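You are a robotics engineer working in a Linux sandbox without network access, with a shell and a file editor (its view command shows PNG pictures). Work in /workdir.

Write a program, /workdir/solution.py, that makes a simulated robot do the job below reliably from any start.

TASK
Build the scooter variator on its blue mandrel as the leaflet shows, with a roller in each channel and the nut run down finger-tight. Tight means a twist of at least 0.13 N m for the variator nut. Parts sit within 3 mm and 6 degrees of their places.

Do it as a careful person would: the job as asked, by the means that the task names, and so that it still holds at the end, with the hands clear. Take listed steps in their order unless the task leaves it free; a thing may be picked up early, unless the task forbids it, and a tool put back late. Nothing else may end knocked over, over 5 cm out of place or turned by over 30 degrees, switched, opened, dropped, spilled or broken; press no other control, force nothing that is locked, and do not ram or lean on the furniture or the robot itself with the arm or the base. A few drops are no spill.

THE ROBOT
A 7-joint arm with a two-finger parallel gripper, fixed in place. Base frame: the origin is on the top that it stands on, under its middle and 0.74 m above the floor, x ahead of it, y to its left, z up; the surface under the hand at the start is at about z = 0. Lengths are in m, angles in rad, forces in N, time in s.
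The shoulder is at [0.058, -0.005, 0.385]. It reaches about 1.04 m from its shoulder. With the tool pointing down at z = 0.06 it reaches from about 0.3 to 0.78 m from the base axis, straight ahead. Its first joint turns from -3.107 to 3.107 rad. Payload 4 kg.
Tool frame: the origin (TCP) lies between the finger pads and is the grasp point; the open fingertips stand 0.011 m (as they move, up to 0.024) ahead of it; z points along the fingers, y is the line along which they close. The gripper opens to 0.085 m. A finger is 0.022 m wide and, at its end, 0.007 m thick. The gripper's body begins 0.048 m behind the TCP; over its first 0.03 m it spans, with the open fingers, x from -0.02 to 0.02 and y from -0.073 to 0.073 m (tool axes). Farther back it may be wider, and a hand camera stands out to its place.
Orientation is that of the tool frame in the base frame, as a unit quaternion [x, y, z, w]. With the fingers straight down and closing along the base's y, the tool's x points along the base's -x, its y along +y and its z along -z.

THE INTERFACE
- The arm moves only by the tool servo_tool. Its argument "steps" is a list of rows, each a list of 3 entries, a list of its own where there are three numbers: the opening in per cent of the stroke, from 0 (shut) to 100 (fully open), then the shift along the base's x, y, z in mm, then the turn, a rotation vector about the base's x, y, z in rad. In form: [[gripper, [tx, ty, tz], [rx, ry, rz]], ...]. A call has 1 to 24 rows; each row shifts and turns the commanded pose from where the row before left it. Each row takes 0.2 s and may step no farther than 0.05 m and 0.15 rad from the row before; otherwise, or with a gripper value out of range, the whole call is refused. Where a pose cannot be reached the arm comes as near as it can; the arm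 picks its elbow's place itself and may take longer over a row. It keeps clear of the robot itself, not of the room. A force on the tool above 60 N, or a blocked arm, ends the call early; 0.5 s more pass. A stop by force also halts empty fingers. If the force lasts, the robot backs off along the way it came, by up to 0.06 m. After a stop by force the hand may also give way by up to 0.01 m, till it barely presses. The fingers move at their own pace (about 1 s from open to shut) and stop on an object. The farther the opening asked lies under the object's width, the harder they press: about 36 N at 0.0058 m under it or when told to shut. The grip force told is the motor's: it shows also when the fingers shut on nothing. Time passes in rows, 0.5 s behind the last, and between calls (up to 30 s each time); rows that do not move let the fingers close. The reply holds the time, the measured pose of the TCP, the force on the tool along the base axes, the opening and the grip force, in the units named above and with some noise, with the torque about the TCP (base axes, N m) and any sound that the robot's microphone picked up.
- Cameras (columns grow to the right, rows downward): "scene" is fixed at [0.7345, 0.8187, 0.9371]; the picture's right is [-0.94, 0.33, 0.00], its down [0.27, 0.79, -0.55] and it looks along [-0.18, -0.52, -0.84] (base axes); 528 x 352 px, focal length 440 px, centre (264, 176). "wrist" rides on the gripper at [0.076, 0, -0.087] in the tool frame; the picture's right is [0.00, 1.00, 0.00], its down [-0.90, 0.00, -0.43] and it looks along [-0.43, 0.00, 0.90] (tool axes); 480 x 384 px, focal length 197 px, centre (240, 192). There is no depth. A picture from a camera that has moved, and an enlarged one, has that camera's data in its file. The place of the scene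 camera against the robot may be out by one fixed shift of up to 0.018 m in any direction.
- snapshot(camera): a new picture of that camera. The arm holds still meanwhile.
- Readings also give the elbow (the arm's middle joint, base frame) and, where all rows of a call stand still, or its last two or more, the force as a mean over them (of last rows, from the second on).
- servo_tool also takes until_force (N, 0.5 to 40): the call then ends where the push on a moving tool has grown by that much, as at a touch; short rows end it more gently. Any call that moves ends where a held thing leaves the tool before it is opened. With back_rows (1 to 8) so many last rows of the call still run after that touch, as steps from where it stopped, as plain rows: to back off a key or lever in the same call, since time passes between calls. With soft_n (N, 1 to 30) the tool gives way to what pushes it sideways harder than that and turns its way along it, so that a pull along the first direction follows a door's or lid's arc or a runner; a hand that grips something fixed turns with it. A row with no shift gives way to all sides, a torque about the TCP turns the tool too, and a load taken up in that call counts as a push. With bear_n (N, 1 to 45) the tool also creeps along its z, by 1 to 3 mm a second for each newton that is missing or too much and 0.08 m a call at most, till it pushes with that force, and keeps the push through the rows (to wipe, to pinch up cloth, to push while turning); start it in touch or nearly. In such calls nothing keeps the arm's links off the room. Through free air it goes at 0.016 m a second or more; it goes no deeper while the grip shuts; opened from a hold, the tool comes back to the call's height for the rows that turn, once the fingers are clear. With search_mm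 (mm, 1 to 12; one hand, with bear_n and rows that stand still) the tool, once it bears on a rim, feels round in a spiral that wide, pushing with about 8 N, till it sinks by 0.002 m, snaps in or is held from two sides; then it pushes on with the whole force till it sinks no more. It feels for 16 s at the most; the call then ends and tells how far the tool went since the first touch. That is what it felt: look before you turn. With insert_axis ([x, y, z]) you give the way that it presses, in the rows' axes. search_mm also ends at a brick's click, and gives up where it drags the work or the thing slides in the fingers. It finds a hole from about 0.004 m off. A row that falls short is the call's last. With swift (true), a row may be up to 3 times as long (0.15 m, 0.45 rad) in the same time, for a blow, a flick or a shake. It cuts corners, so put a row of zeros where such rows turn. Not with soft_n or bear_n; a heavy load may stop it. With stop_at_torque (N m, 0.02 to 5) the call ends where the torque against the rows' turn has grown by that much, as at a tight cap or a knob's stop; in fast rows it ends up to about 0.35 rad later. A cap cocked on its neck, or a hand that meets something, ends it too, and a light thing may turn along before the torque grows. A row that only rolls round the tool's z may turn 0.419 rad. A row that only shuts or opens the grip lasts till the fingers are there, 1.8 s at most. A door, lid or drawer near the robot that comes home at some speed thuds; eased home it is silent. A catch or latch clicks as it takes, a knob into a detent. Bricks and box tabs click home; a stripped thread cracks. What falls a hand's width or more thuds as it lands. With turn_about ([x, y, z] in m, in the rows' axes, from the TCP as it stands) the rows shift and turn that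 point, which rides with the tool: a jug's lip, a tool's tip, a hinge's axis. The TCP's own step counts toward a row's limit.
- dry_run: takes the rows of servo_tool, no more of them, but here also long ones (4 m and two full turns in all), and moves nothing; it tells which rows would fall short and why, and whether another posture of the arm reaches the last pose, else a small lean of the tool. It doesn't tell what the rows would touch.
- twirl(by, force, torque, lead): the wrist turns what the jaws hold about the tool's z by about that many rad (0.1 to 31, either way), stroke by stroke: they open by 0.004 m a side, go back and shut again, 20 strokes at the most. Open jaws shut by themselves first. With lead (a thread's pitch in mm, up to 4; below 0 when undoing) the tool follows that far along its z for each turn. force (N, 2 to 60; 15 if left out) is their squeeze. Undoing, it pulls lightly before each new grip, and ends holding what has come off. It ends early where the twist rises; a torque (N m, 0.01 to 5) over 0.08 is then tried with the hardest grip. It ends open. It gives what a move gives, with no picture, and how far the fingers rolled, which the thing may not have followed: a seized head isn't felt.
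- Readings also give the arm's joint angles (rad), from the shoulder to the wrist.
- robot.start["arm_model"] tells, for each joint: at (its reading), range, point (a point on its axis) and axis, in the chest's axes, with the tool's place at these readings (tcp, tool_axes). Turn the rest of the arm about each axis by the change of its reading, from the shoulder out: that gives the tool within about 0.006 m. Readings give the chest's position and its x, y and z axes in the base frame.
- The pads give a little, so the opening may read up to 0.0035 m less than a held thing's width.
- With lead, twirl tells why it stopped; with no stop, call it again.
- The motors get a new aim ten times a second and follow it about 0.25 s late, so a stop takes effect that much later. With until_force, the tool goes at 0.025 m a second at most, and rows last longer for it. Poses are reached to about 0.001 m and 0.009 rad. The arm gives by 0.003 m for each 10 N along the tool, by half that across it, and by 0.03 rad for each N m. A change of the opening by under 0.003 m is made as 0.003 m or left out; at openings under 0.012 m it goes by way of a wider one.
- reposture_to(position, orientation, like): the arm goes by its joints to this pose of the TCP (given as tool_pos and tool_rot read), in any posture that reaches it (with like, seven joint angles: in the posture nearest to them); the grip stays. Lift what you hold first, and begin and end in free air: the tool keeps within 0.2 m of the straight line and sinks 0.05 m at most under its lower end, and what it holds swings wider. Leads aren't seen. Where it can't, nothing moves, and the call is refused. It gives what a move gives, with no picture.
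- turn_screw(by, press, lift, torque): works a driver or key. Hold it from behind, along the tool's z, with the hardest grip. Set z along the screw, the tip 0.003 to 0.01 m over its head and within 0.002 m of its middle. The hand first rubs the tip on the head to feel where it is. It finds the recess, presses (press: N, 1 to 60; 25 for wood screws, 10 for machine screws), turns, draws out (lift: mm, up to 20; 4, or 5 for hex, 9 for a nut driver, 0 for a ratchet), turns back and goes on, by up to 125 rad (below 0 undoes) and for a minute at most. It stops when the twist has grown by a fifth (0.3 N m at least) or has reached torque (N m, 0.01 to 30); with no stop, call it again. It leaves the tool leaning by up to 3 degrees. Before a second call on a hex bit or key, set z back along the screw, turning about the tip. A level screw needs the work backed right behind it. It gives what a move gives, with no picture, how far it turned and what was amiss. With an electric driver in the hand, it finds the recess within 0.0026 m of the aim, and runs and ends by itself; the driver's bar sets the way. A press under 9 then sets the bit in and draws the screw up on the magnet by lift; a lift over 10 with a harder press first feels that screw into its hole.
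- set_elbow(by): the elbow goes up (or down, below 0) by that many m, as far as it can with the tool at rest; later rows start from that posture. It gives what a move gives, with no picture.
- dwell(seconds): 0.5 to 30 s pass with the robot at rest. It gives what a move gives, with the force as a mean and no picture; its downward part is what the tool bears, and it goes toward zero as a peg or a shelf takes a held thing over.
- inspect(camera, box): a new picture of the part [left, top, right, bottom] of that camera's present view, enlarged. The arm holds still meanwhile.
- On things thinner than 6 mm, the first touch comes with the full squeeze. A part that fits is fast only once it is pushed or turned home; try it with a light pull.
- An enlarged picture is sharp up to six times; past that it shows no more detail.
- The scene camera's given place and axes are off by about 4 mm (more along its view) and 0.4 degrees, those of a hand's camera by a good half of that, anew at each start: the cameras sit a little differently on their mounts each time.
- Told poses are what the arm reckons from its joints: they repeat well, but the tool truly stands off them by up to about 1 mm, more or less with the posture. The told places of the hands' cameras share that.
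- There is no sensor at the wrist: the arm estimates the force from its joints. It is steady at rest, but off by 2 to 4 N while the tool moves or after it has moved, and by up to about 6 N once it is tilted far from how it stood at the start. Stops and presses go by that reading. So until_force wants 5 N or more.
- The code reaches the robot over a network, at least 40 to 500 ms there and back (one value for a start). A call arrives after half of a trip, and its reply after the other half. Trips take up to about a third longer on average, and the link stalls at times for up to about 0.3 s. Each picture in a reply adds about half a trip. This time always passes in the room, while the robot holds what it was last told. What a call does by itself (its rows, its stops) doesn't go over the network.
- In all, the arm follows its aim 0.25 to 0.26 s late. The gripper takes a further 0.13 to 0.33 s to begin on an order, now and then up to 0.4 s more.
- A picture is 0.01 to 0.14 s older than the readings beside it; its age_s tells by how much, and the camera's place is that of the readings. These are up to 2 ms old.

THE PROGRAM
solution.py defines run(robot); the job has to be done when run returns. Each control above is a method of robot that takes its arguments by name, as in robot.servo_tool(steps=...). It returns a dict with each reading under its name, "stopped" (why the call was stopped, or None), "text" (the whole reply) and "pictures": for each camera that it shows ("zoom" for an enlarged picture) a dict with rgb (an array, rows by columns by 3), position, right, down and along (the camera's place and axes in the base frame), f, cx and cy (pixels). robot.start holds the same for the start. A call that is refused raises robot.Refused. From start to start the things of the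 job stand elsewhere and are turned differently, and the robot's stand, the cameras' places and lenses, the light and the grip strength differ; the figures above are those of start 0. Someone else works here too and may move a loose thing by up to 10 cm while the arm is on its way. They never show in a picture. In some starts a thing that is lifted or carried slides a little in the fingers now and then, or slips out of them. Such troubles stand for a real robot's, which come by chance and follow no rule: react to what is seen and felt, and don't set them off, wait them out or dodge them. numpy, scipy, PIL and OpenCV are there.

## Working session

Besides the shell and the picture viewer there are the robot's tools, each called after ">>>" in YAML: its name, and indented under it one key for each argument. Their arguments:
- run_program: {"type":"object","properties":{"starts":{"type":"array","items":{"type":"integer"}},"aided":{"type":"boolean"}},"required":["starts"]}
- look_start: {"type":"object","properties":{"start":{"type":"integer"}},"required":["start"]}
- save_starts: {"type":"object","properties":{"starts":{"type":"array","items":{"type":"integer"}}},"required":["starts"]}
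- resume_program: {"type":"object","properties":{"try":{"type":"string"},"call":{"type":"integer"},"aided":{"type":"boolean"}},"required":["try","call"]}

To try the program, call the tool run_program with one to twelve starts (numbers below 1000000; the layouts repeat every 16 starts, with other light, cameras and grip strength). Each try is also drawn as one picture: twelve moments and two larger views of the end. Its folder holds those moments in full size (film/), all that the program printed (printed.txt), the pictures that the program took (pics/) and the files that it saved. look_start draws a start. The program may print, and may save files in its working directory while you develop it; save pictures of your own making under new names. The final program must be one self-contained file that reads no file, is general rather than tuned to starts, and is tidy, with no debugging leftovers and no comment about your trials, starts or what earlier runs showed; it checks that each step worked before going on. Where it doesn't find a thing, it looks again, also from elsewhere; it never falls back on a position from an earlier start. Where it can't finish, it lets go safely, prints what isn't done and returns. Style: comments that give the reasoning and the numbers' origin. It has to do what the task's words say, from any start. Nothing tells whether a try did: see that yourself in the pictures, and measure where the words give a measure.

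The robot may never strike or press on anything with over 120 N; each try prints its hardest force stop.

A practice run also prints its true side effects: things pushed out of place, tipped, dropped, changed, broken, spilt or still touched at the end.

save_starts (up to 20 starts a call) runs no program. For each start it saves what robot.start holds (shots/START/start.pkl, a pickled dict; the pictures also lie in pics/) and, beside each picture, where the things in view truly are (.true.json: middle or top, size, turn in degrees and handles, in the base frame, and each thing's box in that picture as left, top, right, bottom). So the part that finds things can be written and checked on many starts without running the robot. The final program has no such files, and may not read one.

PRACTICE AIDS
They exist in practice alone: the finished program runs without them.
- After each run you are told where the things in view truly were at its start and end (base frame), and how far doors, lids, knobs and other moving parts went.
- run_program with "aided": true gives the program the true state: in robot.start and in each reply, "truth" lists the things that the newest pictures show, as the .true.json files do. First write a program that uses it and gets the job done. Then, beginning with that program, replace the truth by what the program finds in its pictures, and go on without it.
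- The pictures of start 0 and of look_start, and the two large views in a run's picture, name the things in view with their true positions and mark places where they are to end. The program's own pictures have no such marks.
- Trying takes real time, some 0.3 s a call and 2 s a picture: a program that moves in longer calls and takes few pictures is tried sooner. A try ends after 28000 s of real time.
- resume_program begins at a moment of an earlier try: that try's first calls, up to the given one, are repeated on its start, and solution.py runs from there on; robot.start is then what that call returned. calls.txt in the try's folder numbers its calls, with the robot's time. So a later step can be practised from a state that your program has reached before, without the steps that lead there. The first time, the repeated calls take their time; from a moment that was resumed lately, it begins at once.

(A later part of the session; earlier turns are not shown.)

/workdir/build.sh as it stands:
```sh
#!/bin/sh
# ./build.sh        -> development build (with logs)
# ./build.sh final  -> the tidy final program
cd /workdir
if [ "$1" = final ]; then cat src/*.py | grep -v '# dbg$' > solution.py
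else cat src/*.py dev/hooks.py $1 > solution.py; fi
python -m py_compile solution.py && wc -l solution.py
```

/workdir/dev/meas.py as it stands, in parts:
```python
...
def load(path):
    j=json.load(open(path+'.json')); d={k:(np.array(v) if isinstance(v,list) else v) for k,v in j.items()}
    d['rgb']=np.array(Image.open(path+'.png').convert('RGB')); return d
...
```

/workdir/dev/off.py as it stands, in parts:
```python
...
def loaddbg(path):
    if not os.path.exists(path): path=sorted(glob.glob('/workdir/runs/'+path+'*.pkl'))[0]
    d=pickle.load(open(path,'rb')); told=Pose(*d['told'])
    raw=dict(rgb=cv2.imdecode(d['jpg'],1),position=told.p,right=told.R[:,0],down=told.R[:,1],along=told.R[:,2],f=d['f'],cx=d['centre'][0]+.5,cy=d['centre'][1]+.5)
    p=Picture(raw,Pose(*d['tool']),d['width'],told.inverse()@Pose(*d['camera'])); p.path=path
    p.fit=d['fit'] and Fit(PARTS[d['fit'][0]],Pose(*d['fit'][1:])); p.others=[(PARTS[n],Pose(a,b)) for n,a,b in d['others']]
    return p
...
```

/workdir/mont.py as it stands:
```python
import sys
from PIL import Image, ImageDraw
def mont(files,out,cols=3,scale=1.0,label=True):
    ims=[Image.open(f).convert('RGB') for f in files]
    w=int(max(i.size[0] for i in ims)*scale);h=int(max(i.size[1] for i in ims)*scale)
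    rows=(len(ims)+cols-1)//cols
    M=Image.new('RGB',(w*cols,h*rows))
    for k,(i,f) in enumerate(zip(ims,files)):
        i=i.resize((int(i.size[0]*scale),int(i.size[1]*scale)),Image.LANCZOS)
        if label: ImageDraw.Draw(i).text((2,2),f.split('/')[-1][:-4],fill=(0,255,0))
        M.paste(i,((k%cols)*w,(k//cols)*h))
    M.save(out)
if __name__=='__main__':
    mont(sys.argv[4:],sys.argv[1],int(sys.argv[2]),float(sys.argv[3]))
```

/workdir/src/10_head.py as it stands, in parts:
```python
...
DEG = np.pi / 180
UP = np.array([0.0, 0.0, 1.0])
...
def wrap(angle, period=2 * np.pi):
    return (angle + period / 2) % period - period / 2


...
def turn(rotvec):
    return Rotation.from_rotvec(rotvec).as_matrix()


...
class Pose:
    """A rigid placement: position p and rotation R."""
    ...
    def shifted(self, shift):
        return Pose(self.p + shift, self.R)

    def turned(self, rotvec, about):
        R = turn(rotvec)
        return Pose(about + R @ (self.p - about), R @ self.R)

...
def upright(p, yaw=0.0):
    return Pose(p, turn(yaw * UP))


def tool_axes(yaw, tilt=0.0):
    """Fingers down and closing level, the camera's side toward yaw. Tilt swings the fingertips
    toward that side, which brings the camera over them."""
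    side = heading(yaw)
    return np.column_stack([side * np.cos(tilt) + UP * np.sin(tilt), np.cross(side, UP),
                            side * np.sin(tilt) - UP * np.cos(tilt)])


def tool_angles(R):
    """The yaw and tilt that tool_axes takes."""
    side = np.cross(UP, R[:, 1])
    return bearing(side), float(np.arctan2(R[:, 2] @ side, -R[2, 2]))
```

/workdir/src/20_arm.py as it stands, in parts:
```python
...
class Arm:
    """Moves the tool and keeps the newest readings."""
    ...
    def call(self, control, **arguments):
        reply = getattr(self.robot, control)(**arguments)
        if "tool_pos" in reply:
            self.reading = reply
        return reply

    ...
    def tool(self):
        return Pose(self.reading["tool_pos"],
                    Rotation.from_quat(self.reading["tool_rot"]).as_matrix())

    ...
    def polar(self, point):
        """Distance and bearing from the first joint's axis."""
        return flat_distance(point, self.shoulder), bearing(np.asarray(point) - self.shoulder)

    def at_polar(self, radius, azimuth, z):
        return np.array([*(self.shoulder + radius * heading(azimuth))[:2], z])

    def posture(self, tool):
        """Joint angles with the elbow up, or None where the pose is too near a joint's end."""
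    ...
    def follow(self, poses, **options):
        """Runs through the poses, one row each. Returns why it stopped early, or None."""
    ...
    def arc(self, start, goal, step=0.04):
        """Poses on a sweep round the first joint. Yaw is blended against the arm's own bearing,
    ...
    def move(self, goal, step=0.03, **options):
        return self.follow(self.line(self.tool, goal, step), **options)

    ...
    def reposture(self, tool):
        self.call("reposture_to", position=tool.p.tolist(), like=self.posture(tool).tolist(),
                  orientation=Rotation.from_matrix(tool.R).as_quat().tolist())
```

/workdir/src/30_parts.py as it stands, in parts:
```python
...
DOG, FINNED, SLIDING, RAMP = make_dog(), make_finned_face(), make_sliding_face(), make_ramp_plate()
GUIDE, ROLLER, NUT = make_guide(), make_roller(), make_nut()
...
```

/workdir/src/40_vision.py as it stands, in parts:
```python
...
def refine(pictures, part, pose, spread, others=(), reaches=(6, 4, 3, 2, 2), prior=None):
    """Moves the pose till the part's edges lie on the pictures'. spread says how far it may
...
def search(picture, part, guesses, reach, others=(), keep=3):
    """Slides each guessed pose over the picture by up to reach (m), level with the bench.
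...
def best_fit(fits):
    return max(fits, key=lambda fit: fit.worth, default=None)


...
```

```bash
cd /workdir && ls pics | head -50; ls runs/011_start1 | head -30; ls runs/011_start1/film; tail -120 runs/011_start1/log.txt | cut -c1-220
```

```text
a.png
all0.png
all1.png
b.png
calls.txt
d001_mandrel_mandrel.jpg
d001_mandrel_mandrel.pkl
d002_calib_mandrel.jpg
d002_calib_mandrel.pkl
d003_calib_mandrel.jpg
d003_calib_mandrel.pkl
d004_calib_mandrel.jpg
d004_calib_mandrel.pkl
d005_calib_mandrel.jpg
d005_calib_mandrel.pkl
d006_calib_mandrel.jpg
d006_calib_mandrel.pkl
d007_calib_mandrel.jpg
d007_calib_mandrel.pkl
d008_calib_mandrel.jpg
d008_calib_mandrel.pkl
d009_calib_mandrel.jpg
d009_calib_mandrel.pkl
d010_calib_mandrel.jpg
d010_calib_mandrel.pkl
d011_find_starter.jpg
d011_find_starter.pkl
d012_hover_starter.jpg
d012_hover_starter.pkl
d013_hand_starter.jpg
d013_hand_starter.pkl
d014_check_starter.jpg
d014_check_starter.pkl
d015_find_finned.jpg
00_0s.png
01_43s.png
02_95s.png
03_137s.png
04_200s.png
05_316s.png
06_446s.png
07_687s.png
08_807s.png
09_944s.png
10_1190s.png
11_1375s.png
  go 9 miss [-0.64 0.31 0.54] 0.231
  d094_find_slide 0.895 at [551.9 -89.7 8.0] []
  grip cost 0.266 yaw/tilt 0.753 10 open 0.03 turn None r 0.496
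  go 9 miss [0.25 -0.50 -0.00] 0.375
  d095_hover_slide 0.861 at [551.5 -89.2 7.7] [-0.39 0.50 -0.27]
  go 1 miss [0.74 0.65 0.27] 0.283
  lower None miss [-0.36 -0.05 -0.13] [0.1, -1.1, 3.6]
  closed 17.9 for 18 33.9
  go 4 miss [-0.70 0.0 0.20] 0
  go 21 miss [0.68 -0.48 -0.18] 0.136
  d096_hand_slide 0.897 at [645.0 261.1 129.8] [-0.35 -0.02 1.5] [0.25 0.34 0.37]
  go 1 miss [0.44 0.08 -0.05] 0.222
  lower stopped in row 5: the force on the tool changed by as much as was asked; the commanded pose now lies on the row's line, as far along as the tool got miss [-0.16 0.78 3.9] [2.1, -3.0, 3.1]
  reached 1.94 over seat; planned 0
  go 4 miss [0.20 0.10 0.20] 0
  go 20 miss [0.13 0.60 0.39] 0.263
  d097_check_slide 0.872 at [644.1 260.6 108.4] [-0.91 0.56 2.7] [-1.9 -4.0 -0.04]
== slide guide 0 t 1094
  go 12 miss [-0.19 -0.67 0.19] 0.532
  d098_find_slide 0.794 at [348.5 133.0 7.7] []
  grip cost 0.00202 yaw/tilt -13.5 0 open 0.03 turn None r 0.318
  go 14 miss [-0.02 -0.08 -0.08] 0.413
  d099_hover_slide 0.862 at [348.1 133.0 7.6] [-0.42 0.06 -0.07]
  go 1 miss [0.10 -0.33 -0.40] 0.245
  lower None miss [-0.30 0.37 0.80] [0.1, -2.2, 1.7]
  closed 17.9 for 18 34
  go 4 miss [0.10 0.90 -0.40] 0
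  go 15 miss [0.60 -0.76 -0.56] 0.36
  d100_hand_slide 0.84 at [586.5 201.7 131.1] [0.02 -0.02 0.74] [0.36 -1.6 0.07]
  go 1 miss [-0.85 0.19 0.42] 0.521
  lower stopped in row 5: the force on the tool changed by as much as was asked; the commanded pose now lies on the row's line, as far along as the tool got miss [0.15 0.79 4.6] [1.5, -1.2, 3.6]
  reached 2.62 over seat; planned 1.39e-14
  go 3 miss [-0.40 -0.80 -0.38] 0
  d101_hand_slide 0.817 at [586.9 202.7 131.7] [0.18 0.01 -0.09] [0.16 2.5 0.20]
  go 1 miss [0.53 0.46 -0.21] 0.302
  lower stopped in row 5: the force on the tool changed by as much as was asked; the commanded pose now lies on the row's line, as far along as the tool got miss [0.43 -0.14 4.5] [0.0, 0.5, 4.1]
  reached 2.49 over seat; planned 0
  go 3 miss [-0.70 0.10 -0.61] 0
  d102_hand_slide 0.911 at [586.0 202.4 130.9] [-0.21 -0.02 0.12] [-0.23 -2.5 -0.34]
  go 1 miss [0.60 0.12 0.09] 0.389
  lower None miss [0.90 -0.38 2.5] [0.6, -2.4, 4.4]
  reached 0.491 over seat; planned 0
  go 4 miss [-0.60 1.0 -1.5] 0.198
  go 9 miss [0.23 -0.35 1.1] 0.313
  d103_check_slide 0.902 at [587.7 203.0 109.2] [-1.0 0.17 3.5] [-0.52 0.58 -1.6]
== slide guide 0 t 1162
  go 7 miss [-0.34 0.51 -0.16] 0.354
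  d104_find_slide 0.909 at [457.6 318.9 7.9] []
  grip cost 0.153 yaw/tilt 49.6 0 open 0.03 turn None r 0.51
  go 14 miss [-0.50 0.13 -0.60] 0.44
  d105_hover_slide 0.896 at [457.5 318.9 7.9] [-0.08 -0.01 -0.04]
  go 1 miss [0.59 0.04 0.25] 0.304
  lower None miss [-0.81 0.04 0.05] [1.3, -3.0, 0.0]
  closed 17.9 for 18 33.9
  go 4 miss [0.10 -0.10 -0.30] 0
  go 15 miss [0.63 0.40 -0.31] 0.234
  d106_hand_slide 0.773 at [667.1 181.3 129.5] [-0.66 0.04 2.5] [0.69 -0.41 0.36]
  go 1 miss [-0.90 0.05 0.71] 0.216
  lower None miss [0.50 0.15 2.1] [1.6, -1.3, 3.6]
  reached 0.115 over seat; planned 0
  go 4 miss [-0.90 -0.50 -1.2] 0.22
  go 20 miss [1.0 -0.45 -0.01] 0.293
  d107_check_slide 0.922 at [665.8 180.9 107.7] [0.17 -1.1 2.0] [-0.28 0.02 -0.92]
== spacer collar 0 t 1224
  go 21 miss [0.04 0.00 0.87] 0.377
  d108_find_spacer 0.781 at [332.4 68.9 5.7] []
  grip cost 0.000459 yaw/tilt -4.24 0 open 0.038 turn None r 0.281
  go 24 miss [-0.82 0.88 0.53] 0.499
  d109_hover_spacer 0.878 at [332.4 69.0 5.8] [-0.01 0.12 0.11]
  go 1 miss [0.78 -0.14 0.52] 0.286
  lower None miss [-0.12 -0.04 -1.3] [-0.8, -1.2, 1.6]
  closed 25.1 for 26 34
  go 4 miss [-0.50 0.40 0.20] 0.115
  go 16 miss [0.74 -0.31 -0.48] 0.407
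  d110_hand_spacer 0.899 at [633.7 215.2 168.1] [0.82 -0.00 -3.5] [-0.20 -0.49 1.3]
  go 1 miss [-0.01 -0.05 -0.06] 0.284
  lower None miss [-0.31 0.35 -0.06] [0.8, -0.3, 1.0]
  reached -2.05 over seat; planned -1.39e-14
  go 4 miss [0.30 -0.10 -0.40] 0.115
  go 8 miss [-0.49 -0.09 0.18] 0.418
  d111_check_spacer 0.876 at [632.1 215.2 121.8] [-0.57 0.11 -3.1] [0.17 0.26 1.1]
== washer 0 t 1274
  go 7 miss [0.03 -0.90 0.69] 0.287
  d112_find_washer 0.988 at [401.6 173.1 15.2] [('drive boss', np.float64(0.37), np.float64(-1.972))]
  d113_rest_rest 0.802 at [403.6 174.2 6.9] 25.9
  grip cost 0.252 yaw/tilt 3.32 0 open 0.0402 turn None r 0.383
  go 9 miss [-0.18 0.89 -0.73] 0.124
  d114_hover_washer 0.961 at [401.3 172.9 15.4] [-0.23 -0.23 0.15]
  go 1 miss [1.1 -0.08 0.61] 0.169
  lower None miss [-1.7 -0.18 -0.29] [0.1, -2.9, 0.5]
  closed 27.7 for 28.2 34.1
  go 4 miss [0.20 0.20 -0.20] 0.115
  go 13 miss [0.26 0.22 -0.07] 0.295
  d115_hand_washer 0.867 at [632.5 215.5 160.6] [0.49 -0.01 -0.13] [0.26 -0.01 -0.18]
  go 1 miss [0.23 -0.28 -0.23] 0.433
  lower None miss [-0.07 0.02 -0.93] [0.7, -2.5, 1.6]
  reached -2.94 over seat; planned 0
  go 3 miss [-0.20 0.20 0.40] 0
  go 8 miss [-0.29 0.21 -0.07] 0.352
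  d116_check_washer 0.946 at [632.8 214.7 128.5] [0.09 -0.63 -3.6] [-0.21 0.21 4.4]
== nut 0 t 1317
  go 7 miss [0.23 -0.42 0.34] 0.311
  d117_find_nut 0.925 at [674.5 362.2 6.1] [('copper shim', np.float64(0.37), np.float64(-1.17)), ('roller', np.float64(0.66), np.float64(55.204))]
SETBACK there is no room for the fingers
  go 2 miss [-0.40 -0.50 -0.50] 0
== nut 1 t 1332
  go 9 miss [0.66 -0.38 0.17] 0.276
  d118_find_nut 0.952 at [674.5 361.7 6.2] [('copper shim', np.float64(0.39), np.float64(5.388)), ('roller', np.float64(0.69), np.float64(60.238))]
SETBACK there is no room for the fingers
  go 2 miss [-0.10 0.10 0.50] 0.151
== nut 2 t 1346
  go 21 miss [-0.11 0.25 0.27] 0.319
  d119_find_nut 0.898 at [674.2 361.5 6.1] [('copper shim', np.float64(0.36), np.float64(-4.586)), ('roller', np.float64(0.64), np.float64(60.394))]
SETBACK there is no room for the fingers
  go 2 miss [0.20 -0.70 -0.40] 0.162
== nut 3 t 1362
  go 9 miss [-0.34 1.2 0.04] 0.216
  d120_find_nut 0.945 at [674.6 362.0 6.2] [('copper shim', np.float64(0.4), np.float64(10.085)), ('roller', np.float64(0.64), np.float64(50.658))]
SETBACK there is no room for the fingers
  go 2 miss [-0.30 -0.80 0.60] 0
```

View /workdir/start0/pics/000_scene.png

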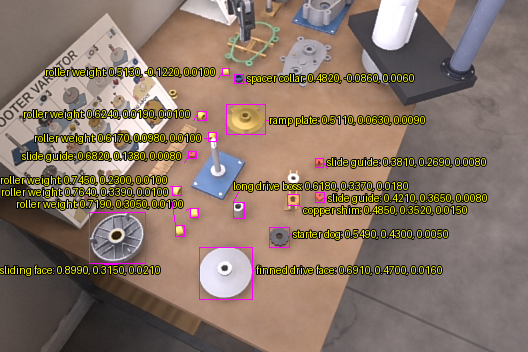

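```bash
cd /workdir && python mont.py pics/a.png 3 1 runs/011_start1/d096*.jpg runs/011_start1/d097*.jpg runs/011_start1/d100*.jpg runs/011_start1/d103*.jpg runs/011_start1/d106*.jpg runs/011_start1/d107*.jpg && tail -30 runs/011_start2/log.txt | cut -c1-200; tail -8 runs/011_start2/calls.txt | cut -c1-400; cat runs/011_start2/printed.txt | tail -20
```

```text
  go 6 miss [-0.05 -0.15 -0.06] 0.275
  d047_find_roller 0.764 at [203.4 623.0 10.3] []
  grip cost 0.112 yaw/tilt -87.2 5 open 0.027 turn None r 0.639
  go 18 miss [-0.10 0.05 -1.4] 0.312
  d048_hover_roller 0.889 at [203.9 623.5 11.3] [0.47 0.43 1.0]
  go 1 miss [-0.47 0.22 0.37] 0.526
  lower None miss [0.53 0.42 0.47] [1.9, 0.2, 2.5]
  closed 14.8 for 15 39.8
  go 4 miss [0.20 -0.40 0.50] 0.114
  go 14 miss [-0.19 0.77 -0.56] 0.378
  d049_hand_roller 1 at [268.1 534.0 112.1] [0.06 -0.83 0.48] [0.49 0.03 -0.14]
  go 1 miss [-0.39 -0.43 1.5] 0.31
  lower None miss [0.61 0.17 -1.5] [0.0, 0.2, 3.6]
  reached 5.64 over seat; planned 7.13
  go 6 miss [-0.30 -0.10 0.60] 0
  go 10 miss [-0.40 -0.00 0.17] 0.197
  d050_check_roller 0.689 at [271.4 534.3 89.4] [-2.3 2.7 -1.0] [-4.0 1.9 -0.54]
== roller 0 t 495
  go 5 miss [0.74 -0.21 -0.06] 0.305
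  d051_find_roller 0.858 at [369.9 622.2 9.9] []
  grip cost 0.651 yaw/tilt -11 0 open 0.027 turn None r 0.695
  go 10 miss [-0.41 0.03 -0.21] 0.257
  d052_hover_roller 0.944 at [370.1 622.3 10.8] [0.20 0.13 0.93]
  go 1 miss [-0.32 -0.50 -0.04] 0.459
  lower None miss [0.08 0.40 -0.74] [0.6, 1.0, 3.5]
  closed 14.8 for 15 40
  go 4 miss [-0.50 0.30 0.0] 0.162
  go 22 miss [61.3 37.9 86.5] 61.1
SETBACK the arm fell short of its aim
  go 2 miss [1.7 -1.5 -6.2] 0.486
292 507.7 s servo_tool
293 508.1 s inspect
294 510.3 s servo_tool
295 512.4 s servo_tool
296 514.1 s servo_tool
297 515.9 s servo_tool
298 519.4 s servo_tool
299 520.8 s servo_tool
Traceback (most recent call last):
  File "solution.py", line 1645, in run
    job.build_in(part)
    ~~~~~~~~~~~~^^^^^^
  File "solution.py", line 1632, in build_in
    self.recover()
    ~~~~~~~~~~~~^^
  File "solution.py", line 1610, in recover
    self.back_off()
    ~~~~~~~~~~~~~^^
  File "solution.py", line 1583, in back_off
    self.go(self.arm.line(tool, tool.shifted(UP * max(0.19 - tool.p[2], 0.02)), step=0.015))
    ~~~~~~~^^^^^^^^^^^^^^^^^^^^^^^^^^^^^^^^^^^^^^^^^^^^^^^^^^^^^^^^^^^^^^^^^^^^^^^^^^^^^^^^^
  File "solution.py", line 1184, in go
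    raise Setback("the arm fell short of its aim")
<run_path>.Setback: the arm fell short of its aim
```

View /workdir/pics/a.png

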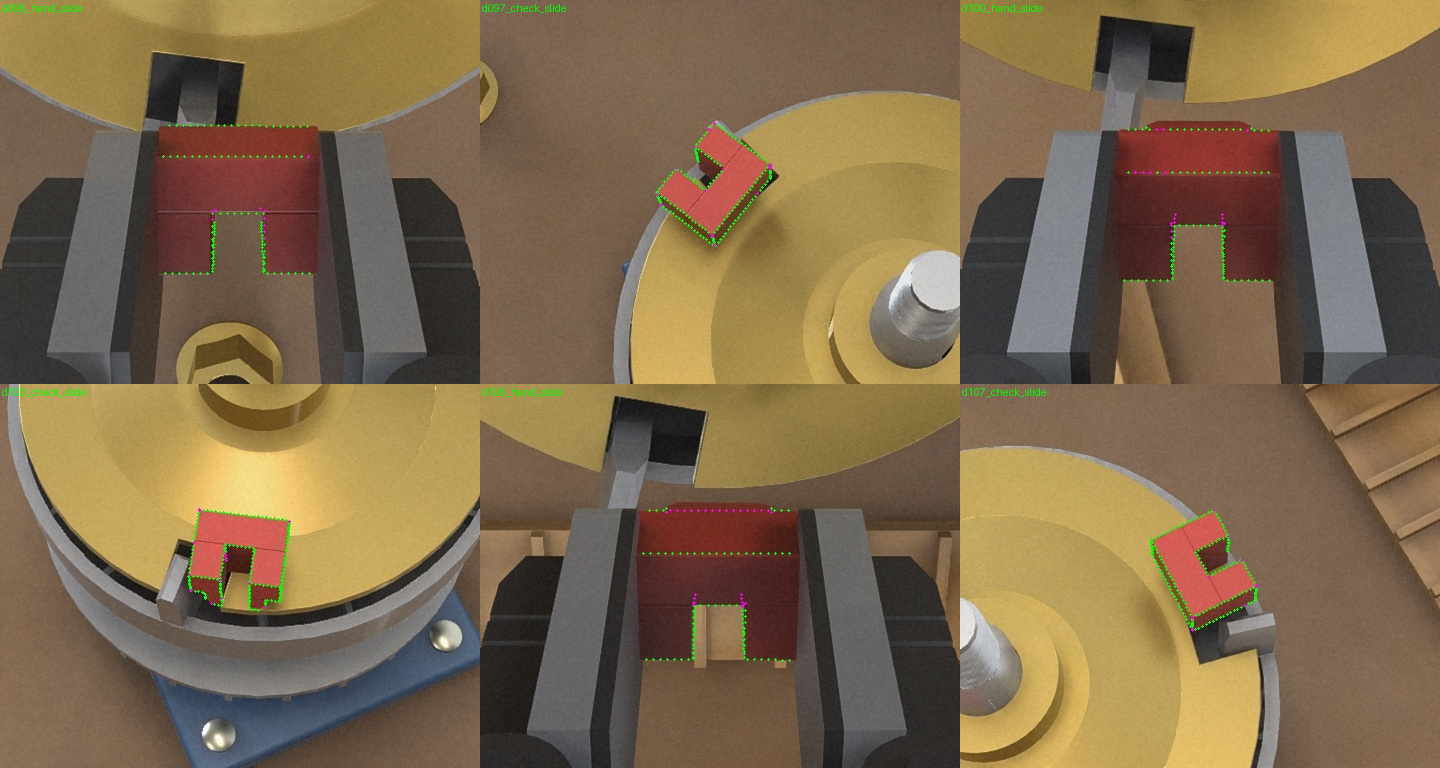

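```bash
cd /workdir && cat > dev/t_yaw.py <<'E'
import sys; sys.path.insert(0,'dev')
from off import *
import re
for f in sorted(glob.glob('runs/011_start1/d*.pkl')):
    n=int(re.search(r'd(\d+)_',f).group(1))
    if n<30 or not ('check' in f or 'hand' in f): continue
    p=loaddbg(f)
    oth=dict((a.name,b) for a,b in p.others)
    if 'sliding face' not in oth: continue
    S=oth['sliding face']
    out=[os.path.basename(f)[:22],'assumed %.1f'%(wrap(S.yaw,2*np.pi/3)/DEG)]
    items=[(SLIDING,S)]
    if 'ramp plate' in oth: items.append((RAMP,upright([*S.p[:2],0.098],S.yaw)))
    for part,pose in items:
        others=[(a,b) for a,b in p.others if a is not part and a not in (GUIDE,RAMP)]+[(p.fit.part,p.fit.pose)]
        if part is SLIDING and len(items)>1: others.append(items[1])
        fits=[refine([p],part,pose.turned(UP*a*DEG,pose.p),(.0005,.0005,.0005,.003,.003,.1),others,reaches=(5,3,2)) for a in range(-20,21,2)]
        b=best_fit(fits)
        out.append('%s yaw %.1f share %.2f'%(part.name,wrap(b.pose.yaw,2*np.pi/3)/DEG,b.share))
    print(*out)
E
python dev/t_yaw.py
```

```text
d038_hand_roller.pkl assumed -44.8 sliding face yaw -44.9 share 0.66
d039_check_roller.pkl assumed -44.8 sliding face yaw -44.7 share 0.94
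d044_hand_roller.pkl assumed -44.8 sliding face yaw -44.8 share 0.80
d045_check_roller.pkl assumed -44.8 sliding face yaw -44.0 share 0.97
d048_hand_roller.pkl assumed -44.8 sliding face yaw -44.2 share 0.71
d049_check_roller.pkl assumed -44.8 sliding face yaw -44.5 share 0.92
d054_hand_roller.pkl assumed -44.8 sliding face yaw -44.4 share 0.76
d055_check_roller.pkl assumed -44.8 sliding face yaw -44.6 share 0.96
d058_hand_roller.pkl assumed -44.8 sliding face yaw -44.4 share 0.57
d059_check_roller.pkl assumed -44.8 sliding face yaw -44.5 share 0.93
d064_hand_roller.pkl assumed -44.8 sliding face yaw -45.0 share 0.74
d065_check_roller.pkl assumed -44.8 sliding face yaw -44.7 share 0.92
d068_hand_ramp.pkl assumed -44.8 sliding face yaw -44.7 share 0.79
d069_check_ramp.pkl assumed -44.8 sliding face yaw -44.7 share 0.79
d072_hand_slide.pkl assumed -44.8 sliding face yaw -39.3 share 0.63 ramp plate yaw -44.5 share 0.96
d073_hand_slide.pkl assumed -44.8 sliding face yaw -45.3 share 0.57 ramp plate yaw -46.0 share 0.98
d074_hand_slide.pkl assumed -44.8 sliding face yaw -51.2 share 0.55 ramp plate yaw -46.7 share 0.98
d075_hand_slide.pkl assumed -44.8 sliding face yaw -46.1 share 0.62 ramp plate yaw -47.1 share 0.95
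d076_hand_slide.pkl assumed -44.8 sliding face yaw -46.2 share 0.57 ramp plate yaw -47.5 share 0.99
d077_hand_slide.pkl assumed -44.8 sliding face yaw -53.4 share 0.53 ramp plate yaw -49.2 share 0.94
d080_hand_slide.pkl assumed -44.8 sliding face yaw -54.6 share 0.74 ramp plate yaw -49.7 share 0.92
d081_hand_slide.pkl assumed -44.8 sliding face yaw -55.1 share 0.68 ramp plate yaw -50.2 share 0.93
d082_hand_slide.pkl assumed -44.8 sliding face yaw -55.6 share 0.68 ramp plate yaw -50.7 share 0.97
d083_hand_slide.pkl assumed -44.8 sliding face yaw -55.3 share 0.67 ramp plate yaw -50.7 share 0.97
d084_hand_slide.pkl assumed -44.8 sliding face yaw -55.4 share 0.67 ramp plate yaw -51.2 share 0.95
d085_hand_slide.pkl assumed -44.8 sliding face yaw -49.1 share 0.63 ramp plate yaw -51.2 share 0.99
d088_hand_slide.pkl assumed -44.8 sliding face yaw -55.6 share 0.83 ramp plate yaw -50.7 share 0.74
d089_hand_slide.pkl assumed -44.8 sliding face yaw -47.9 share 0.53 ramp plate yaw -51.2 share 0.74
d090_hand_slide.pkl assumed -44.8 sliding face yaw -44.3 share 0.71 ramp plate yaw -51.9 share 0.75
d091_hand_slide.pkl assumed -44.8 sliding face yaw -50.2 share 0.87 ramp plate yaw -52.3 share 0.73
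d092_hand_slide.pkl assumed -44.8 sliding face yaw -50.8 share 0.73 ramp plate yaw -51.9 share 0.73
d093_hand_slide.pkl assumed -44.8 sliding face yaw -45.8 share 0.75 ramp plate yaw -52.9 share 0.73
d096_hand_slide.pkl assumed -44.8 sliding face yaw -51.6 share 0.87 ramp plate yaw -52.9 share 0.72
d097_check_slide.pkl assumed -44.8 sliding face yaw -53.0 share 0.87 ramp plate yaw -52.9 share 0.92
d100_hand_slide.pkl assumed -44.8 sliding face yaw -55.1 share 0.65 ramp plate yaw -52.9 share 0.98
d101_hand_slide.pkl assumed -44.8 sliding face yaw -55.5 share 0.75 ramp plate yaw -53.0 share 0.97
d102_hand_slide.pkl assumed -44.8 sliding face yaw -56.6 share 0.59 ramp plate yaw -53.3 share 0.96
d103_check_slide.pkl assumed -44.8 sliding face yaw -58.9 share 0.87 ramp plate yaw -55.5 share 0.96
d106_hand_slide.pkl assumed -44.8 sliding face yaw -50.8 share 0.59 ramp plate yaw -55.4 share 0.99
d107_check_slide.pkl assumed -44.8 sliding face yaw 59.8 share 0.77 ramp plate yaw -56.5 share 0.91
d110_hand_spacer.pkl assumed -44.8 sliding face yaw 58.5 share 0.49 ramp plate yaw -29.8 share 0.41
d111_check_spacer.pkl assumed -44.8 sliding face yaw -45.0 share 0.25 ramp plate yaw -56.6 share 0.75
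d115_hand_washer.pkl assumed -44.8 sliding face yaw -29.6 share 0.82 ramp plate yaw -56.9 share 0.76
d116_check_washer.pkl assumed -44.8 sliding face yaw -42.0 share 0.24 ramp plate yaw -56.5 share 0.77
```

```bash
cd /workdir && cat > solution.py <<'E'
import numpy as np
def run(robot):
    s=robot.start
    print(s['text'][:900])
    print(s.get('joint angles'), s['tool_pos'], s['tool_rot'], s.get('elbow'))
    for rows in ([[0,[0,0,20],[0,0,0]]], [[0,[0,0,0],[0,0,0.3]]], [[0,[0,0,0],[0,0,-0.3]]],[[0,[-30,-30,0],[0,0,0]]]):
        print(robot.dry_run(steps=rows)['text'][:400])
    r=robot.set_elbow(by=0.1); print(r['text'][:700])
E
```

```text
(no output)
```

>>> resume_program:
  try: "011_start2"
  call: 298

```text
start 2: the program ran to its end; ended at 522 s after 5 calls; force stops 0; side effects: vr roller3 is still touched; picture: runs/012_start2/film.png
truly, at the start (base frame, m): starter dog middle [0.115, 0.531, 0.005], turned -157.0 degrees; finned drive face middle [0.089, 0.732, 0.016], turned -105.0 degrees; copper shim middle [0.205, 0.445, 0.015], turned -90.0 degrees; long drive boss middle [0.28, 0.66, 0.018], turned -4.0 degrees; sliding face middle [0.425, 0.771, 0.021], turned 13.0 degrees; roller weight middle [0.314, 0.276, 0.01], turned 126.0 degrees; roller weight middle [0.203, 0.624, 0.01], turned -10.0 degrees; roller weight middle [0.211, 0.72, 0.01], turned 56.0 degrees; roller weight middle [0.37, 0.623, 0.01], turned -128.0 degrees; roller weight middle [0.169, 0.255, 0.01], turned -112.0 degrees; roller weight middle [0.374, 0.494, 0.01], turned 117.0 degrees; ramp plate middle [0.299, 0.411, 0.009], turned 90.0 degrees; slide guide middle [0.216, 0.499, 0.008], turned -179.0 degrees; slide guide middle [0.417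, 0.283, 0.008], turned 103.0 degrees; slide guide middle [0.376, 0.297, 0.008], turned 153.0 degrees; spacer collar middle [0.091, 0.426, 0.006], turned -58.0 degrees
truly, at the end (base frame, m): finned drive face middle [0.295, 0.55, 0.05], turned -134.0 degrees; long drive boss middle [0.295, 0.55, 0.085], turned -22.0 degrees; sliding face middle [0.295, 0.55, 0.088], turned 30.0 degrees; roller weight middle [0.295, 0.522, 0.088], turned 90.0 degrees; roller weight middle [0.272, 0.536, 0.088], turned 30.0 degrees; roller weight middle [0.211, 0.72, 0.01], turned 56.0 degrees; roller weight middle [0.33, 0.602, 0.199], turned -91.0 degrees; roller weight middle [0.319, 0.564, 0.088], turned -150.0 degrees; roller weight middle [0.295, 0.577, 0.088], turned 90.0 degrees; ramp plate middle [0.299, 0.411, 0.009], turned 90.0 degrees; slide guide middle [0.216, 0.499, 0.008], turned -179.0 degrees; slide guide middle [0.417, 0.283, 0.008], turned 103.0 degrees; spacer collar middle [0.091, 0.426, 0.006], turned -58.0 degrees; steel washer middle [0.205, 0.385, 0.015], turned -90.0 degrees; variator nut middle [0.48, 0.265, 0.007], turned 25.0 degrees; roller holder middle [0.435, 0.555, 0.004], turned -90.0 degrees
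time: 519.4
tool_pos: [0.3302, 0.6024, 0.2194]
tool_rot: [0.714, 0.7, 0.001, -0.001]
ft_force: [0.4, 0.4, 1.9]
torque: [0.13, 0.03, -0.1]
width: 0.0148
grip_force: 40.2
joint angles: [0.824, 1.395, -1.658, 0.798, -1.637, -1.754, 3.058]
elbow: [0.3499, 0.295, 0.465]
out of reach, approached as far as the arm can: row 11 (row 11: joint 7 at its end (1 is at the shoulder); short by 0.006 m and 0.087 rad)
joints allow a turn about the tool's z of: [6.109, 0.0]
chest position: [0.0002, 0.0001, 0.3848]
chest axes: [[1.0, 0.0, 0.0], [0.0, 1.0, 0.0], [0.0, 0.0, 1.0]]
[0.824, 1.395, -1.658, 0.798, -1.637, -1.754, 3.058] [0.3302, 0.6024, 0.2194] [0.714, 0.7, 0.001, -0.001] [0.3499, 0.295, 0.465]
would fall short: row 1 (row 1: joint 7 at its end (1 is at the shoulder); short by 0.007 m and 0.0 rad; another posture of the arm reaches the last pose)
would fall short: row 1 (row 1: joint 7 at its end (1 is at the shoulder); short by 0.0 m and 0.297 rad; another posture of the arm reaches the last pose)
every row is in reach
every row is in reach
time: 522.2
tool_pos: [0.3304, 0.6024, 0.2196]
tool_rot: [0.714, 0.7, 0.001, -0.001]
ft_force: [0.6, 0.4, 1.9]
torque: [0.12, 0.04, -0.1]
width: 0.0148
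grip_force: 39.8
joint angles: [0.824, 1.395, -1.656, 0.796, -1.639, -1.754, 3.058]
elbow: [0.3499, 0.295, 0.465]
out of reach, approached as far as the arm can: row 1
chest position: [0.0002, 0.0001, 0.3848]
chest axes: [[1.0, 0.0, 0.0], [0.0, 1.0, 0.0], [0.0, 0.0, 1.0]]
```

```bash
cd /workdir
cat > dev/e6.py <<'E'
def run(robot):
    arm=Arm(robot); arm.opening=0.0
    def show(tag):
        r=arm.reading; n=arm.posture(arm.tool)
        print(tag,'t %.1f'%r['time'],np.round(r['joint angles'],2),'nom',None if n is None else np.round(n,2),np.round(r['tool_pos'],4),'w',r['width'])
    show('start')
    import time
    def rp(tool,tag):
        t=time.time()
        try: arm.reposture(tool); show(tag); print('   real',round(time.time()-t,1), arm.reading['text'].split('elbow')[-1][:300].replace('\n',' | ') if tag=='inplace' else '', 'miss',np.round((arm.tool.p-tool.p)*1e3,1))
        except robot.Refused as e: print(tag,'refused',e)
    rp(Pose(arm.tool.p,tool_axes(*tool_angles(arm.tool.R))),'inplace')
    az=arm.polar(arm.tool.p)[1]
    rp(Pose(arm.at_polar(0.5,az,0.25),tool_axes(az,0)),'in')
    rp(Pose(arm.at_polar(0.5,az+0.02,0.25),tool_axes(az,0)),'tiny')
    rp(Pose(arm.at_polar(0.35,az-0.4,0.25),tool_axes(az+1.5,0.3)),'far')
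    t=time.time(); arm.follow(arm.arc(arm.tool,Pose(arm.at_polar(0.6,az,0.25),tool_axes(az-1.5,0.3)))); show('arc'); print('   real',round(time.time()-t,1))
    t=time.time(); arm.call('set_elbow',by=0.3); show('elbow'); print('   real',round(time.time()-t,1))
    for k in range(3):
        arm.follow(arm.arc(arm.tool,Pose(arm.at_polar(0.28,az-0.3,0.22),tool_axes(az-1.8,0.3)))); show('arc in')
        arm.follow(arm.arc(arm.tool,Pose(arm.at_polar(0.28,az-0.3,0.22),tool_axes(az+1.0,0.3)))); show('spin')
        arm.follow(arm.arc(arm.tool,Pose(arm.at_polar(0.6,az,0.25),tool_axes(az+1.0,0.3)))); show('arc out')
        arm.follow(arm.arc(arm.tool,Pose(arm.at_polar(0.6,az,0.25),tool_axes(az-1.5,0.3)))); show('spin')
    arm.call('set_elbow',by=0.3); show('elbow')
E
./build.sh dev/e6.py
```

```text
1706 solution.py
```

>>> resume_program:
  try: "011_start2"
  call: 298

```text
start 2: the program ran to its end; ended at 580 s after 19 calls; force stops 0; side effects: vr roller3 is still touched; picture: runs/013_start2/film.png
truly, at the start (base frame, m): starter dog middle [0.115, 0.531, 0.005], turned -157.0 degrees; finned drive face middle [0.089, 0.732, 0.016], turned -105.0 degrees; copper shim middle [0.205, 0.445, 0.015], turned -90.0 degrees; long drive boss middle [0.28, 0.66, 0.018], turned -4.0 degrees; sliding face middle [0.425, 0.771, 0.021], turned 13.0 degrees; roller weight middle [0.314, 0.276, 0.01], turned 126.0 degrees; roller weight middle [0.203, 0.624, 0.01], turned -10.0 degrees; roller weight middle [0.211, 0.72, 0.01], turned 56.0 degrees; roller weight middle [0.37, 0.623, 0.01], turned -128.0 degrees; roller weight middle [0.169, 0.255, 0.01], turned -112.0 degrees; roller weight middle [0.374, 0.494, 0.01], turned 117.0 degrees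; ramp plate middle [0.299, 0.411, 0.009], turned 90.0 degrees; slide guide middle [0.216, 0.499, 0.008], turned -179.0 degrees; slide guide middle [0.417, 0.283, 0.008], turned 103.0 degrees; slide guide middle [0.376, 0.297, 0.008], turned 153.0 degrees; spacer collar middle [0.091, 0.426, 0.006], turned -58.0 degrees
truly, at the end (base frame, m): finned drive face middle [0.295, 0.55, 0.05], turned -134.0 degrees; long drive boss middle [0.295, 0.55, 0.085], turned -22.0 degrees; sliding face middle [0.295, 0.55, 0.088], turned 30.0 degrees; roller weight middle [0.295, 0.522, 0.088], turned 90.0 degrees; roller weight middle [0.211, 0.72, 0.01], turned 56.0 degrees; roller weight middle [0.311, 0.546, 0.229], turned 161.0 degrees; roller weight middle [0.319, 0.564, 0.088], turned -150.0 degrees; roller weight middle [0.295, 0.577, 0.088], turned 90.0 degrees; ramp plate middle [0.299, 0.411, 0.009], turned 90.0 degrees; slide guide middle [0.216, 0.499, 0.008], turned -179.0 degrees; slide guide middle [0.417, 0.283, 0.008], turned 103.0 degrees; slide guide middle [0.376, 0.297, 0.008], turned 153.0 degrees; spacer collar middle [0.091, 0.426, 0.006], turned -58.0 degrees; steel washer middle [0.205, 0.385, 0.015], turned -90.0 degrees; variator nut middle [0.48, 0.265, 0.007], turned 25.0 degrees; roller holder middle [0.435, 0.555, 0.004], turned -90.0 degrees
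start t 519.4 [ 0.82  1.4  -1.66  0.8  -1.64 -1.75  3.06] nom [ 1.15  1.01  0.    0.83 -0.    1.31  0.4 ] [0.3302 0.6024 0.2194] w 0.0148
inplace refused it found no way there; nothing moved
in refused it found no way there; nothing moved
tiny refused it found no way there; nothing moved
far refused it found no way there; nothing moved
arc t 525.0 [ 0.84  1.23 -1.42  1.11 -1.72 -1.78  0.9 ] nom [ 1.3   0.83  0.    1.14  0.32  1.21 -1.77] [0.3068 0.547  0.2494] w 0.0148
   real 3.0
elbow t 528.8 [ 1.32  0.83  0.04  1.14 -2.86 -1.21  1.4 ] nom [ 1.3   0.83  0.    1.14  0.32  1.21 -1.77] [0.3066 0.5469 0.2498] w 0.0148
   real 2.5
arc in t 531.8 [ 1.21  0.31  0.04  2.3  -2.67 -0.67  0.93] nom [ 1.18  0.31  0.    2.3   0.49  0.67 -2.23] [0.245  0.2098 0.2202] w 0.0148
spin t 536.4 [-0.17  0.62 -1.5   2.53 -1.81 -0.78  1.55] nom None [0.2469 0.212  0.2211] w 0.0148
arc out t 540.1 [ 0.38  1.54 -2.    1.6  -1.59 -1.7   3.06] nom [ 0.96  0.6   0.    1.63 -0.35  0.76  1.18] [0.3087 0.4859 0.2449] w 0.0148
spin t 544.6 [ 0.84  1.21 -1.38  1.11 -1.74 -1.76  0.9 ] nom [ 1.3   0.83  0.    1.14  0.32  1.21 -1.77] [0.3063 0.5473 0.2503] w 0.0148
arc in t 547.6 [ 0.26  1.02 -1.6   2.27 -2.02 -1.54  0.03] nom [ 1.17  0.31  0.    2.3   0.48  0.67 -2.22] [0.2443 0.2099 0.2202] w 0.0148
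spin t 552.0 [-0.13  0.62 -1.5   2.53 -1.8  -0.8   1.45] nom None [0.2456 0.2118 0.2214] w 0.0148
arc out t 555.9 [ 0.4   1.56 -2.04  1.59 -1.56 -1.74  3.06] nom [ 0.97  0.6   0.    1.62 -0.34  0.77  1.16] [0.3084 0.4887 0.2453] w 0.0148
spin t 560.4 [ 0.83  1.23 -1.43  1.12 -1.71 -1.79  0.89] nom [ 1.3   0.83  0.    1.14  0.32  1.21 -1.77] [0.3057 0.5476 0.2505] w 0.0152
arc in t 563.3 [ 0.26  1.   -1.58  2.27 -2.02 -1.52  0.04] nom [ 1.18  0.31  0.    2.29  0.48  0.68 -2.23] [0.2448 0.2108 0.2214] w 0.0152
spin t 567.6 [-0.15  0.62 -1.5   2.52 -1.81 -0.79  1.53] nom None [0.2469 0.2123 0.2214] w 0.0152
arc out t 571.6 [ 0.41  1.6  -2.09  1.61 -1.53 -1.78  3.06] nom [ 0.96  0.6   0.    1.63 -0.36  0.76  1.19] [0.3078 0.4858 0.2445] w 0.0152
spin t 576.2 [ 0.83  1.23 -1.42  1.12 -1.71 -1.78  0.9 ] nom [ 1.3   0.83  0.    1.14  0.32  1.21 -1.76] [0.3058 0.5474 0.25  ] w 0.0152
elbow t 579.8 [ 1.25  0.83 -0.09  1.14 -2.75 -1.22  1.34] nom [ 1.3   0.83  0.    1.15  0.32  1.21 -1.76] [0.3058 0.5476 0.2505] w 0.0152
```

```bash
cd /workdir && cat > dev/e6.py <<'E'
def run(robot):
    arm=Arm(robot); arm.opening=0.0
    def show(tag):
        r=arm.reading; n=arm.posture(arm.tool)
        print(tag,'t %.1f'%r['time'],np.round(r['joint angles'],2),'nom',None if n is None else np.round(n,2),np.round(r['tool_pos'],3))
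    az=arm.polar(arm.tool.p)[1]
    here=arm.tool
    j7=arm.reading['joint angles'][6]
    print(robot.start.keys())
    spun_=Pose(here.p,here.R@turn(-j7*UP*0.8))
    arm.move(spun_); show('spun')
    goal=Pose(arm.at_polar(0.46,az,0.32),tool_axes(az,35*DEG))
    here=arm.tool
    R=Rotation.align_vectors(goal.R[:,2][None],here.R[:,2][None])[0].as_matrix()@here.R
    arm.move(Pose(goal.p,R)); show('neutral')
    try: arm.reposture(goal); show('rep')
    except robot.Refused as e:
        print('refused')
        arm.call('set_elbow',by=0.4); show('elbow')
        arm.reposture(goal); show('rep')
    def arc(r,daz,z,yaw,tilt,tag=''):
        arm.follow(arm.arc(arm.tool,Pose(arm.at_polar(r,az+daz,z),tool_axes(az+daz+yaw,tilt)))); show('arc %s %s %s %s'%(r,z,yaw,tilt))
    arc(0.6,0,0.25,-1.5,0.3)
    for k in range(2):
        arc(0.33,-0.3,0.22,-1.5,0.3)
        arc(0.33,-0.3,0.22,1.5,0.3)
        arc(0.6,0,0.25,1.5,0.3)
        arc(0.6,0,0.25,-1.5,0.3)
    arc(0.6,0,0.25,2.6,0.0)
    arc(0.6,0,0.25,-2.6,0.0)
    arc(0.3,-0.6,0.25,2.6,0.0)
    arc(0.3,-0.6,0.25,-2.6,0.0)
    arc(0.6,0,0.25,0,0.0)
    arc(0.4,-0.6,0.22,0.8,0.8)
    arc(0.4,-0.6,0.22,-0.8,0.8)
    arc(0.6,0,0.25,0,0.0)
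E
./build.sh dev/e6.py
```

```text
1718 solution.py
```

>>> resume_program:
  try: "011_start2"
  call: 298

```text
start 2: the program crashed; ended at 529 s after 5 calls; force stops 0; side effects: vr roller3 is still touched; picture: runs/014_start2/film.png
truly, at the start (base frame, m): starter dog middle [0.115, 0.531, 0.005], turned -157.0 degrees; finned drive face middle [0.089, 0.732, 0.016], turned -105.0 degrees; copper shim middle [0.205, 0.445, 0.015], turned -90.0 degrees; long drive boss middle [0.28, 0.66, 0.018], turned -4.0 degrees; sliding face middle [0.425, 0.771, 0.021], turned 13.0 degrees; roller weight middle [0.314, 0.276, 0.01], turned 126.0 degrees; roller weight middle [0.203, 0.624, 0.01], turned -10.0 degrees; roller weight middle [0.211, 0.72, 0.01], turned 56.0 degrees; roller weight middle [0.37, 0.623, 0.01], turned -128.0 degrees; roller weight middle [0.169, 0.255, 0.01], turned -112.0 degrees; roller weight middle [0.374, 0.494, 0.01], turned 117.0 degrees; ramp plate middle [0.299, 0.411, 0.009], turned 90.0 degrees; slide guide middle [0.216, 0.499, 0.008], turned -179.0 degrees; slide guide middle [0.417, 0.283, 0.008], turned 103.0 degrees; slide guide middle [0.376, 0.297, 0.008], turned 153.0 degrees; spacer collar middle [0.091, 0.426, 0.006], turned -58.0 degrees
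truly, at the end (base frame, m): finned drive face middle [0.295, 0.55, 0.05], turned -134.0 degrees; long drive boss middle [0.295, 0.55, 0.085], turned -22.0 degrees; sliding face middle [0.295, 0.55, 0.088], turned 30.0 degrees; roller weight middle [0.295, 0.522, 0.088], turned 90.0 degrees; roller weight middle [0.272, 0.536, 0.088], turned 30.0 degrees; roller weight middle [0.211, 0.72, 0.01], turned 56.0 degrees; roller weight middle [0.253, 0.431, 0.303], turned -86.0 degrees; roller weight middle [0.319, 0.564, 0.088], turned -150.0 degrees; roller weight middle [0.295, 0.577, 0.088], turned 90.0 degrees; ramp plate middle [0.299, 0.411, 0.009], turned 90.0 degrees; slide guide middle [0.216, 0.499, 0.008], turned -179.0 degrees; spacer collar middle [0.091, 0.426, 0.006], turned -58.0 degrees; steel washer middle [0.205, 0.385, 0.015], turned -90.0 degrees; shim rest middle [0.205, 0.415, 0.007], turned -90.0 degrees; roller holder middle [0.435, 0.555, 0.004], turned -90.0 degrees
 as far as the arm can', "joints allow a turn about the tool's z of", 'chest position', 'chest axes', 'pictures', 'arm_model'])
spun t 520.6 [ 0.83  1.44 -1.79  0.8  -1.52 -1.82  3.06] nom [ 1.15  1.01  0.    0.82 -0.    1.31  0.41] [0.33  0.602 0.22 ]
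neutral t 523.3 [ 0.3   1.26 -2.03  2.2  -1.48 -1.65  2.15] nom [ 1.14  0.15  0.    2.22 -0.03  0.15  0.44] [0.249 0.419 0.32 ]
refused
elbow t 528.0 [ 0.43  0.25 -0.85  2.2  -2.17 -0.26  2.62] nom [ 1.15  0.15  0.    2.22 -0.01  0.15  0.42] [0.248 0.42  0.32 ]
Traceback (most recent call last):
  File "solution.py", line 1698, in run
    try: arm.reposture(goal); show('rep')
         ~~~~~~~~~~~~~^^^^^^
  File "solution.py", line 268, in reposture
    self.call("reposture_to", position=tool.p.tolist(), like=self.posture(tool).tolist(),
    ~~~~~~~~~^^^^^^^^^^^^^^^^^^^^^^^^^^^^^^^^^^^^^^^^^^^^^^^^^^^^^^^^^^^^^^^^^^^^^^^^^^^^
  File "solution.py", line 180, in call
    reply = getattr(self.robot, control)(**arguments)
Refused: it found no way there; nothing moved

During handling of the above exception, another exception occurred:

Traceback (most recent call last):
  File "solution.py", line 1702, in run
    arm.reposture(goal); show('rep')
    ~~~~~~~~~~~~~^^^^^^
  File "solution.py", line 268, in reposture
    self.call("reposture_to", position=tool.p.tolist(), like=self.posture(tool).tolist(),
    ~~~~~~~~~^^^^^^^^^^^^^^^^^^^^^^^^^^^^^^^^^^^^^^^^^^^^^^^^^^^^^^^^^^^^^^^^^^^^^^^^^^^^
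  File "solution.py", line 180, in call
    reply = getattr(self.robot, control)(**arguments)
Refused: it found no way there; nothing moved
```

```bash
cd /workdir && python - <<'E'
import pickle,numpy as np
d=pickle.load(open('shots/1/start.pkl','rb'))
for k,v in d['arm_model'].items(): print(k,np.round(v,4).tolist() if not isinstance(v,str) else v)
print(d['joint angles'],d['tool_pos'],d['chest position'])
E
cat > dev/e6.py <<'E'
def run(robot):
    arm=Arm(robot); arm.opening=0.0
    M=robot.start['arm_model']
    def fk(q):
        pose=Pose(M['tcp'],np.array(M['tool_axes']).T)
        for k in range(6,-1,-1):
            pose=pose.turned(np.array(M['axis'][k])*(q[k]-M['at'][k]),np.array(M['point'][k]))
        return pose.shifted(robot.start['chest position'])
    def show(tag):
        r=arm.reading; n=arm.posture(arm.tool)
        print(tag,'t %.1f'%r['time'],np.round(r['joint angles'],2),'nom',None if n is None else np.round(n,2),np.round(r['tool_pos'],3))
    az=arm.polar(arm.tool.p)[1]
    f=fk(arm.reading['joint angles']); print(f.p-arm.tool.p, np.round(f.R.T@arm.tool.R,2).tolist())
    arm.move(Pose(arm.tool.p,arm.tool.R@turn(1.5*UP))); show('spun')
    goal=Pose(arm.at_polar(0.46,az,0.32),tool_axes(az,0))
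    target=arm.posture(goal)
    here=arm.tool
    arm.move(Pose(goal.p,here.R)); show('neutral')
    for k in range(8):
        arm.call('set_elbow',by=0.4); show(' elbow')
        q=np.array(arm.reading['joint angles'])
        want=target.copy()
        if abs(q[4])>0.5: want[5]=0.7*np.sign(q[5])
        n=int(np.abs(want-q).max()/0.06)+1
        arm.follow([fk(q+(want-q)*j/n) for j in range(1,n+1)]); show('steer')
        if np.abs(arm.reading['joint angles']-target).max()<0.3: break
    try: arm.reposture(goal.shifted([0.02,0,0])); show('rep')
    except robot.Refused as e: print('refused')
    def arc(r,daz,z,yaw,tilt,tag=''):
        arm.follow(arm.arc(arm.tool,Pose(arm.at_polar(r,az+daz,z),tool_axes(az+daz+yaw,tilt)))); show('arc %s %s %s %s'%(r,z,yaw,tilt))
    arc(0.6,0,0.25,-1.5,0.3)
    arc(0.33,-0.3,0.22,-1.5,0.3)
    arc(0.33,-0.3,0.22,1.5,0.3)
    arc(0.6,0,0.25,1.5,0.3)
    arc(0.6,0,0.25,2.6,0.0)
    arc(0.6,0,0.25,-2.6,0.0)
    arc(0.3,-0.6,0.25,2.6,0.0)
    arc(0.3,-0.6,0.25,-2.6,0.0)
    arc(0.6,0,0.25,0,0.0)
    arc(0.4,-0.6,0.22,0.8,0.8)
    arc(0.4,-0.6,0.22,-0.8,0.8)
    arc(0.6,0,0.25,0,0.0)
E
./build.sh dev/e6.py
```

```text
at [0.5034, 0.4707, -0.2182, 1.3095, 0.1, 1.3708, 2.4232]
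range [[-3.0543, 3.0543], [-2.1991, 2.1991], [-3.0543, 3.0543], [0.0349, 2.5307], [-3.0543, 3.0543], [-2.042, 2.042], [-3.0543, 3.0543]]
point [[0.06, 0.0, -0.1283], [0.0626, -0.0047, 0.0], [0.1492, 0.0357, 0.1875], [0.2287, 0.0866, 0.3757], [0.3785, 0.2259, 0.3351], [0.4566, 0.2944, 0.3142], [0.4566, 0.2947, 0.1467]]
axis [[0.0, 0.0, 1.0], [-0.4823, 0.876, 0.0], [-0.3973, -0.2187, -0.8913], [-0.6398, 0.7622, 0.0981], [-0.7381, -0.6451, 0.1976], [-0.658, 0.753, 0.0003], [-0.0006, -0.0009, 1.0]]
1724 solution.pyTraceback (most recent call last):
  File "<stdin>", line 3, in <module>
    return _wrapfunc(a, 'round', decimals=decimals, out=out)
    return _wrapit(obj, method, *args, **kwds)
    result = getattr(arr, method)(*args, **kwds)
numpy._core._exceptions._UFuncOutputCastingError: Cannot cast ufunc 'multiply' output from dtype('float64') to dtype('bool') with casting rule 'same_kind'
```

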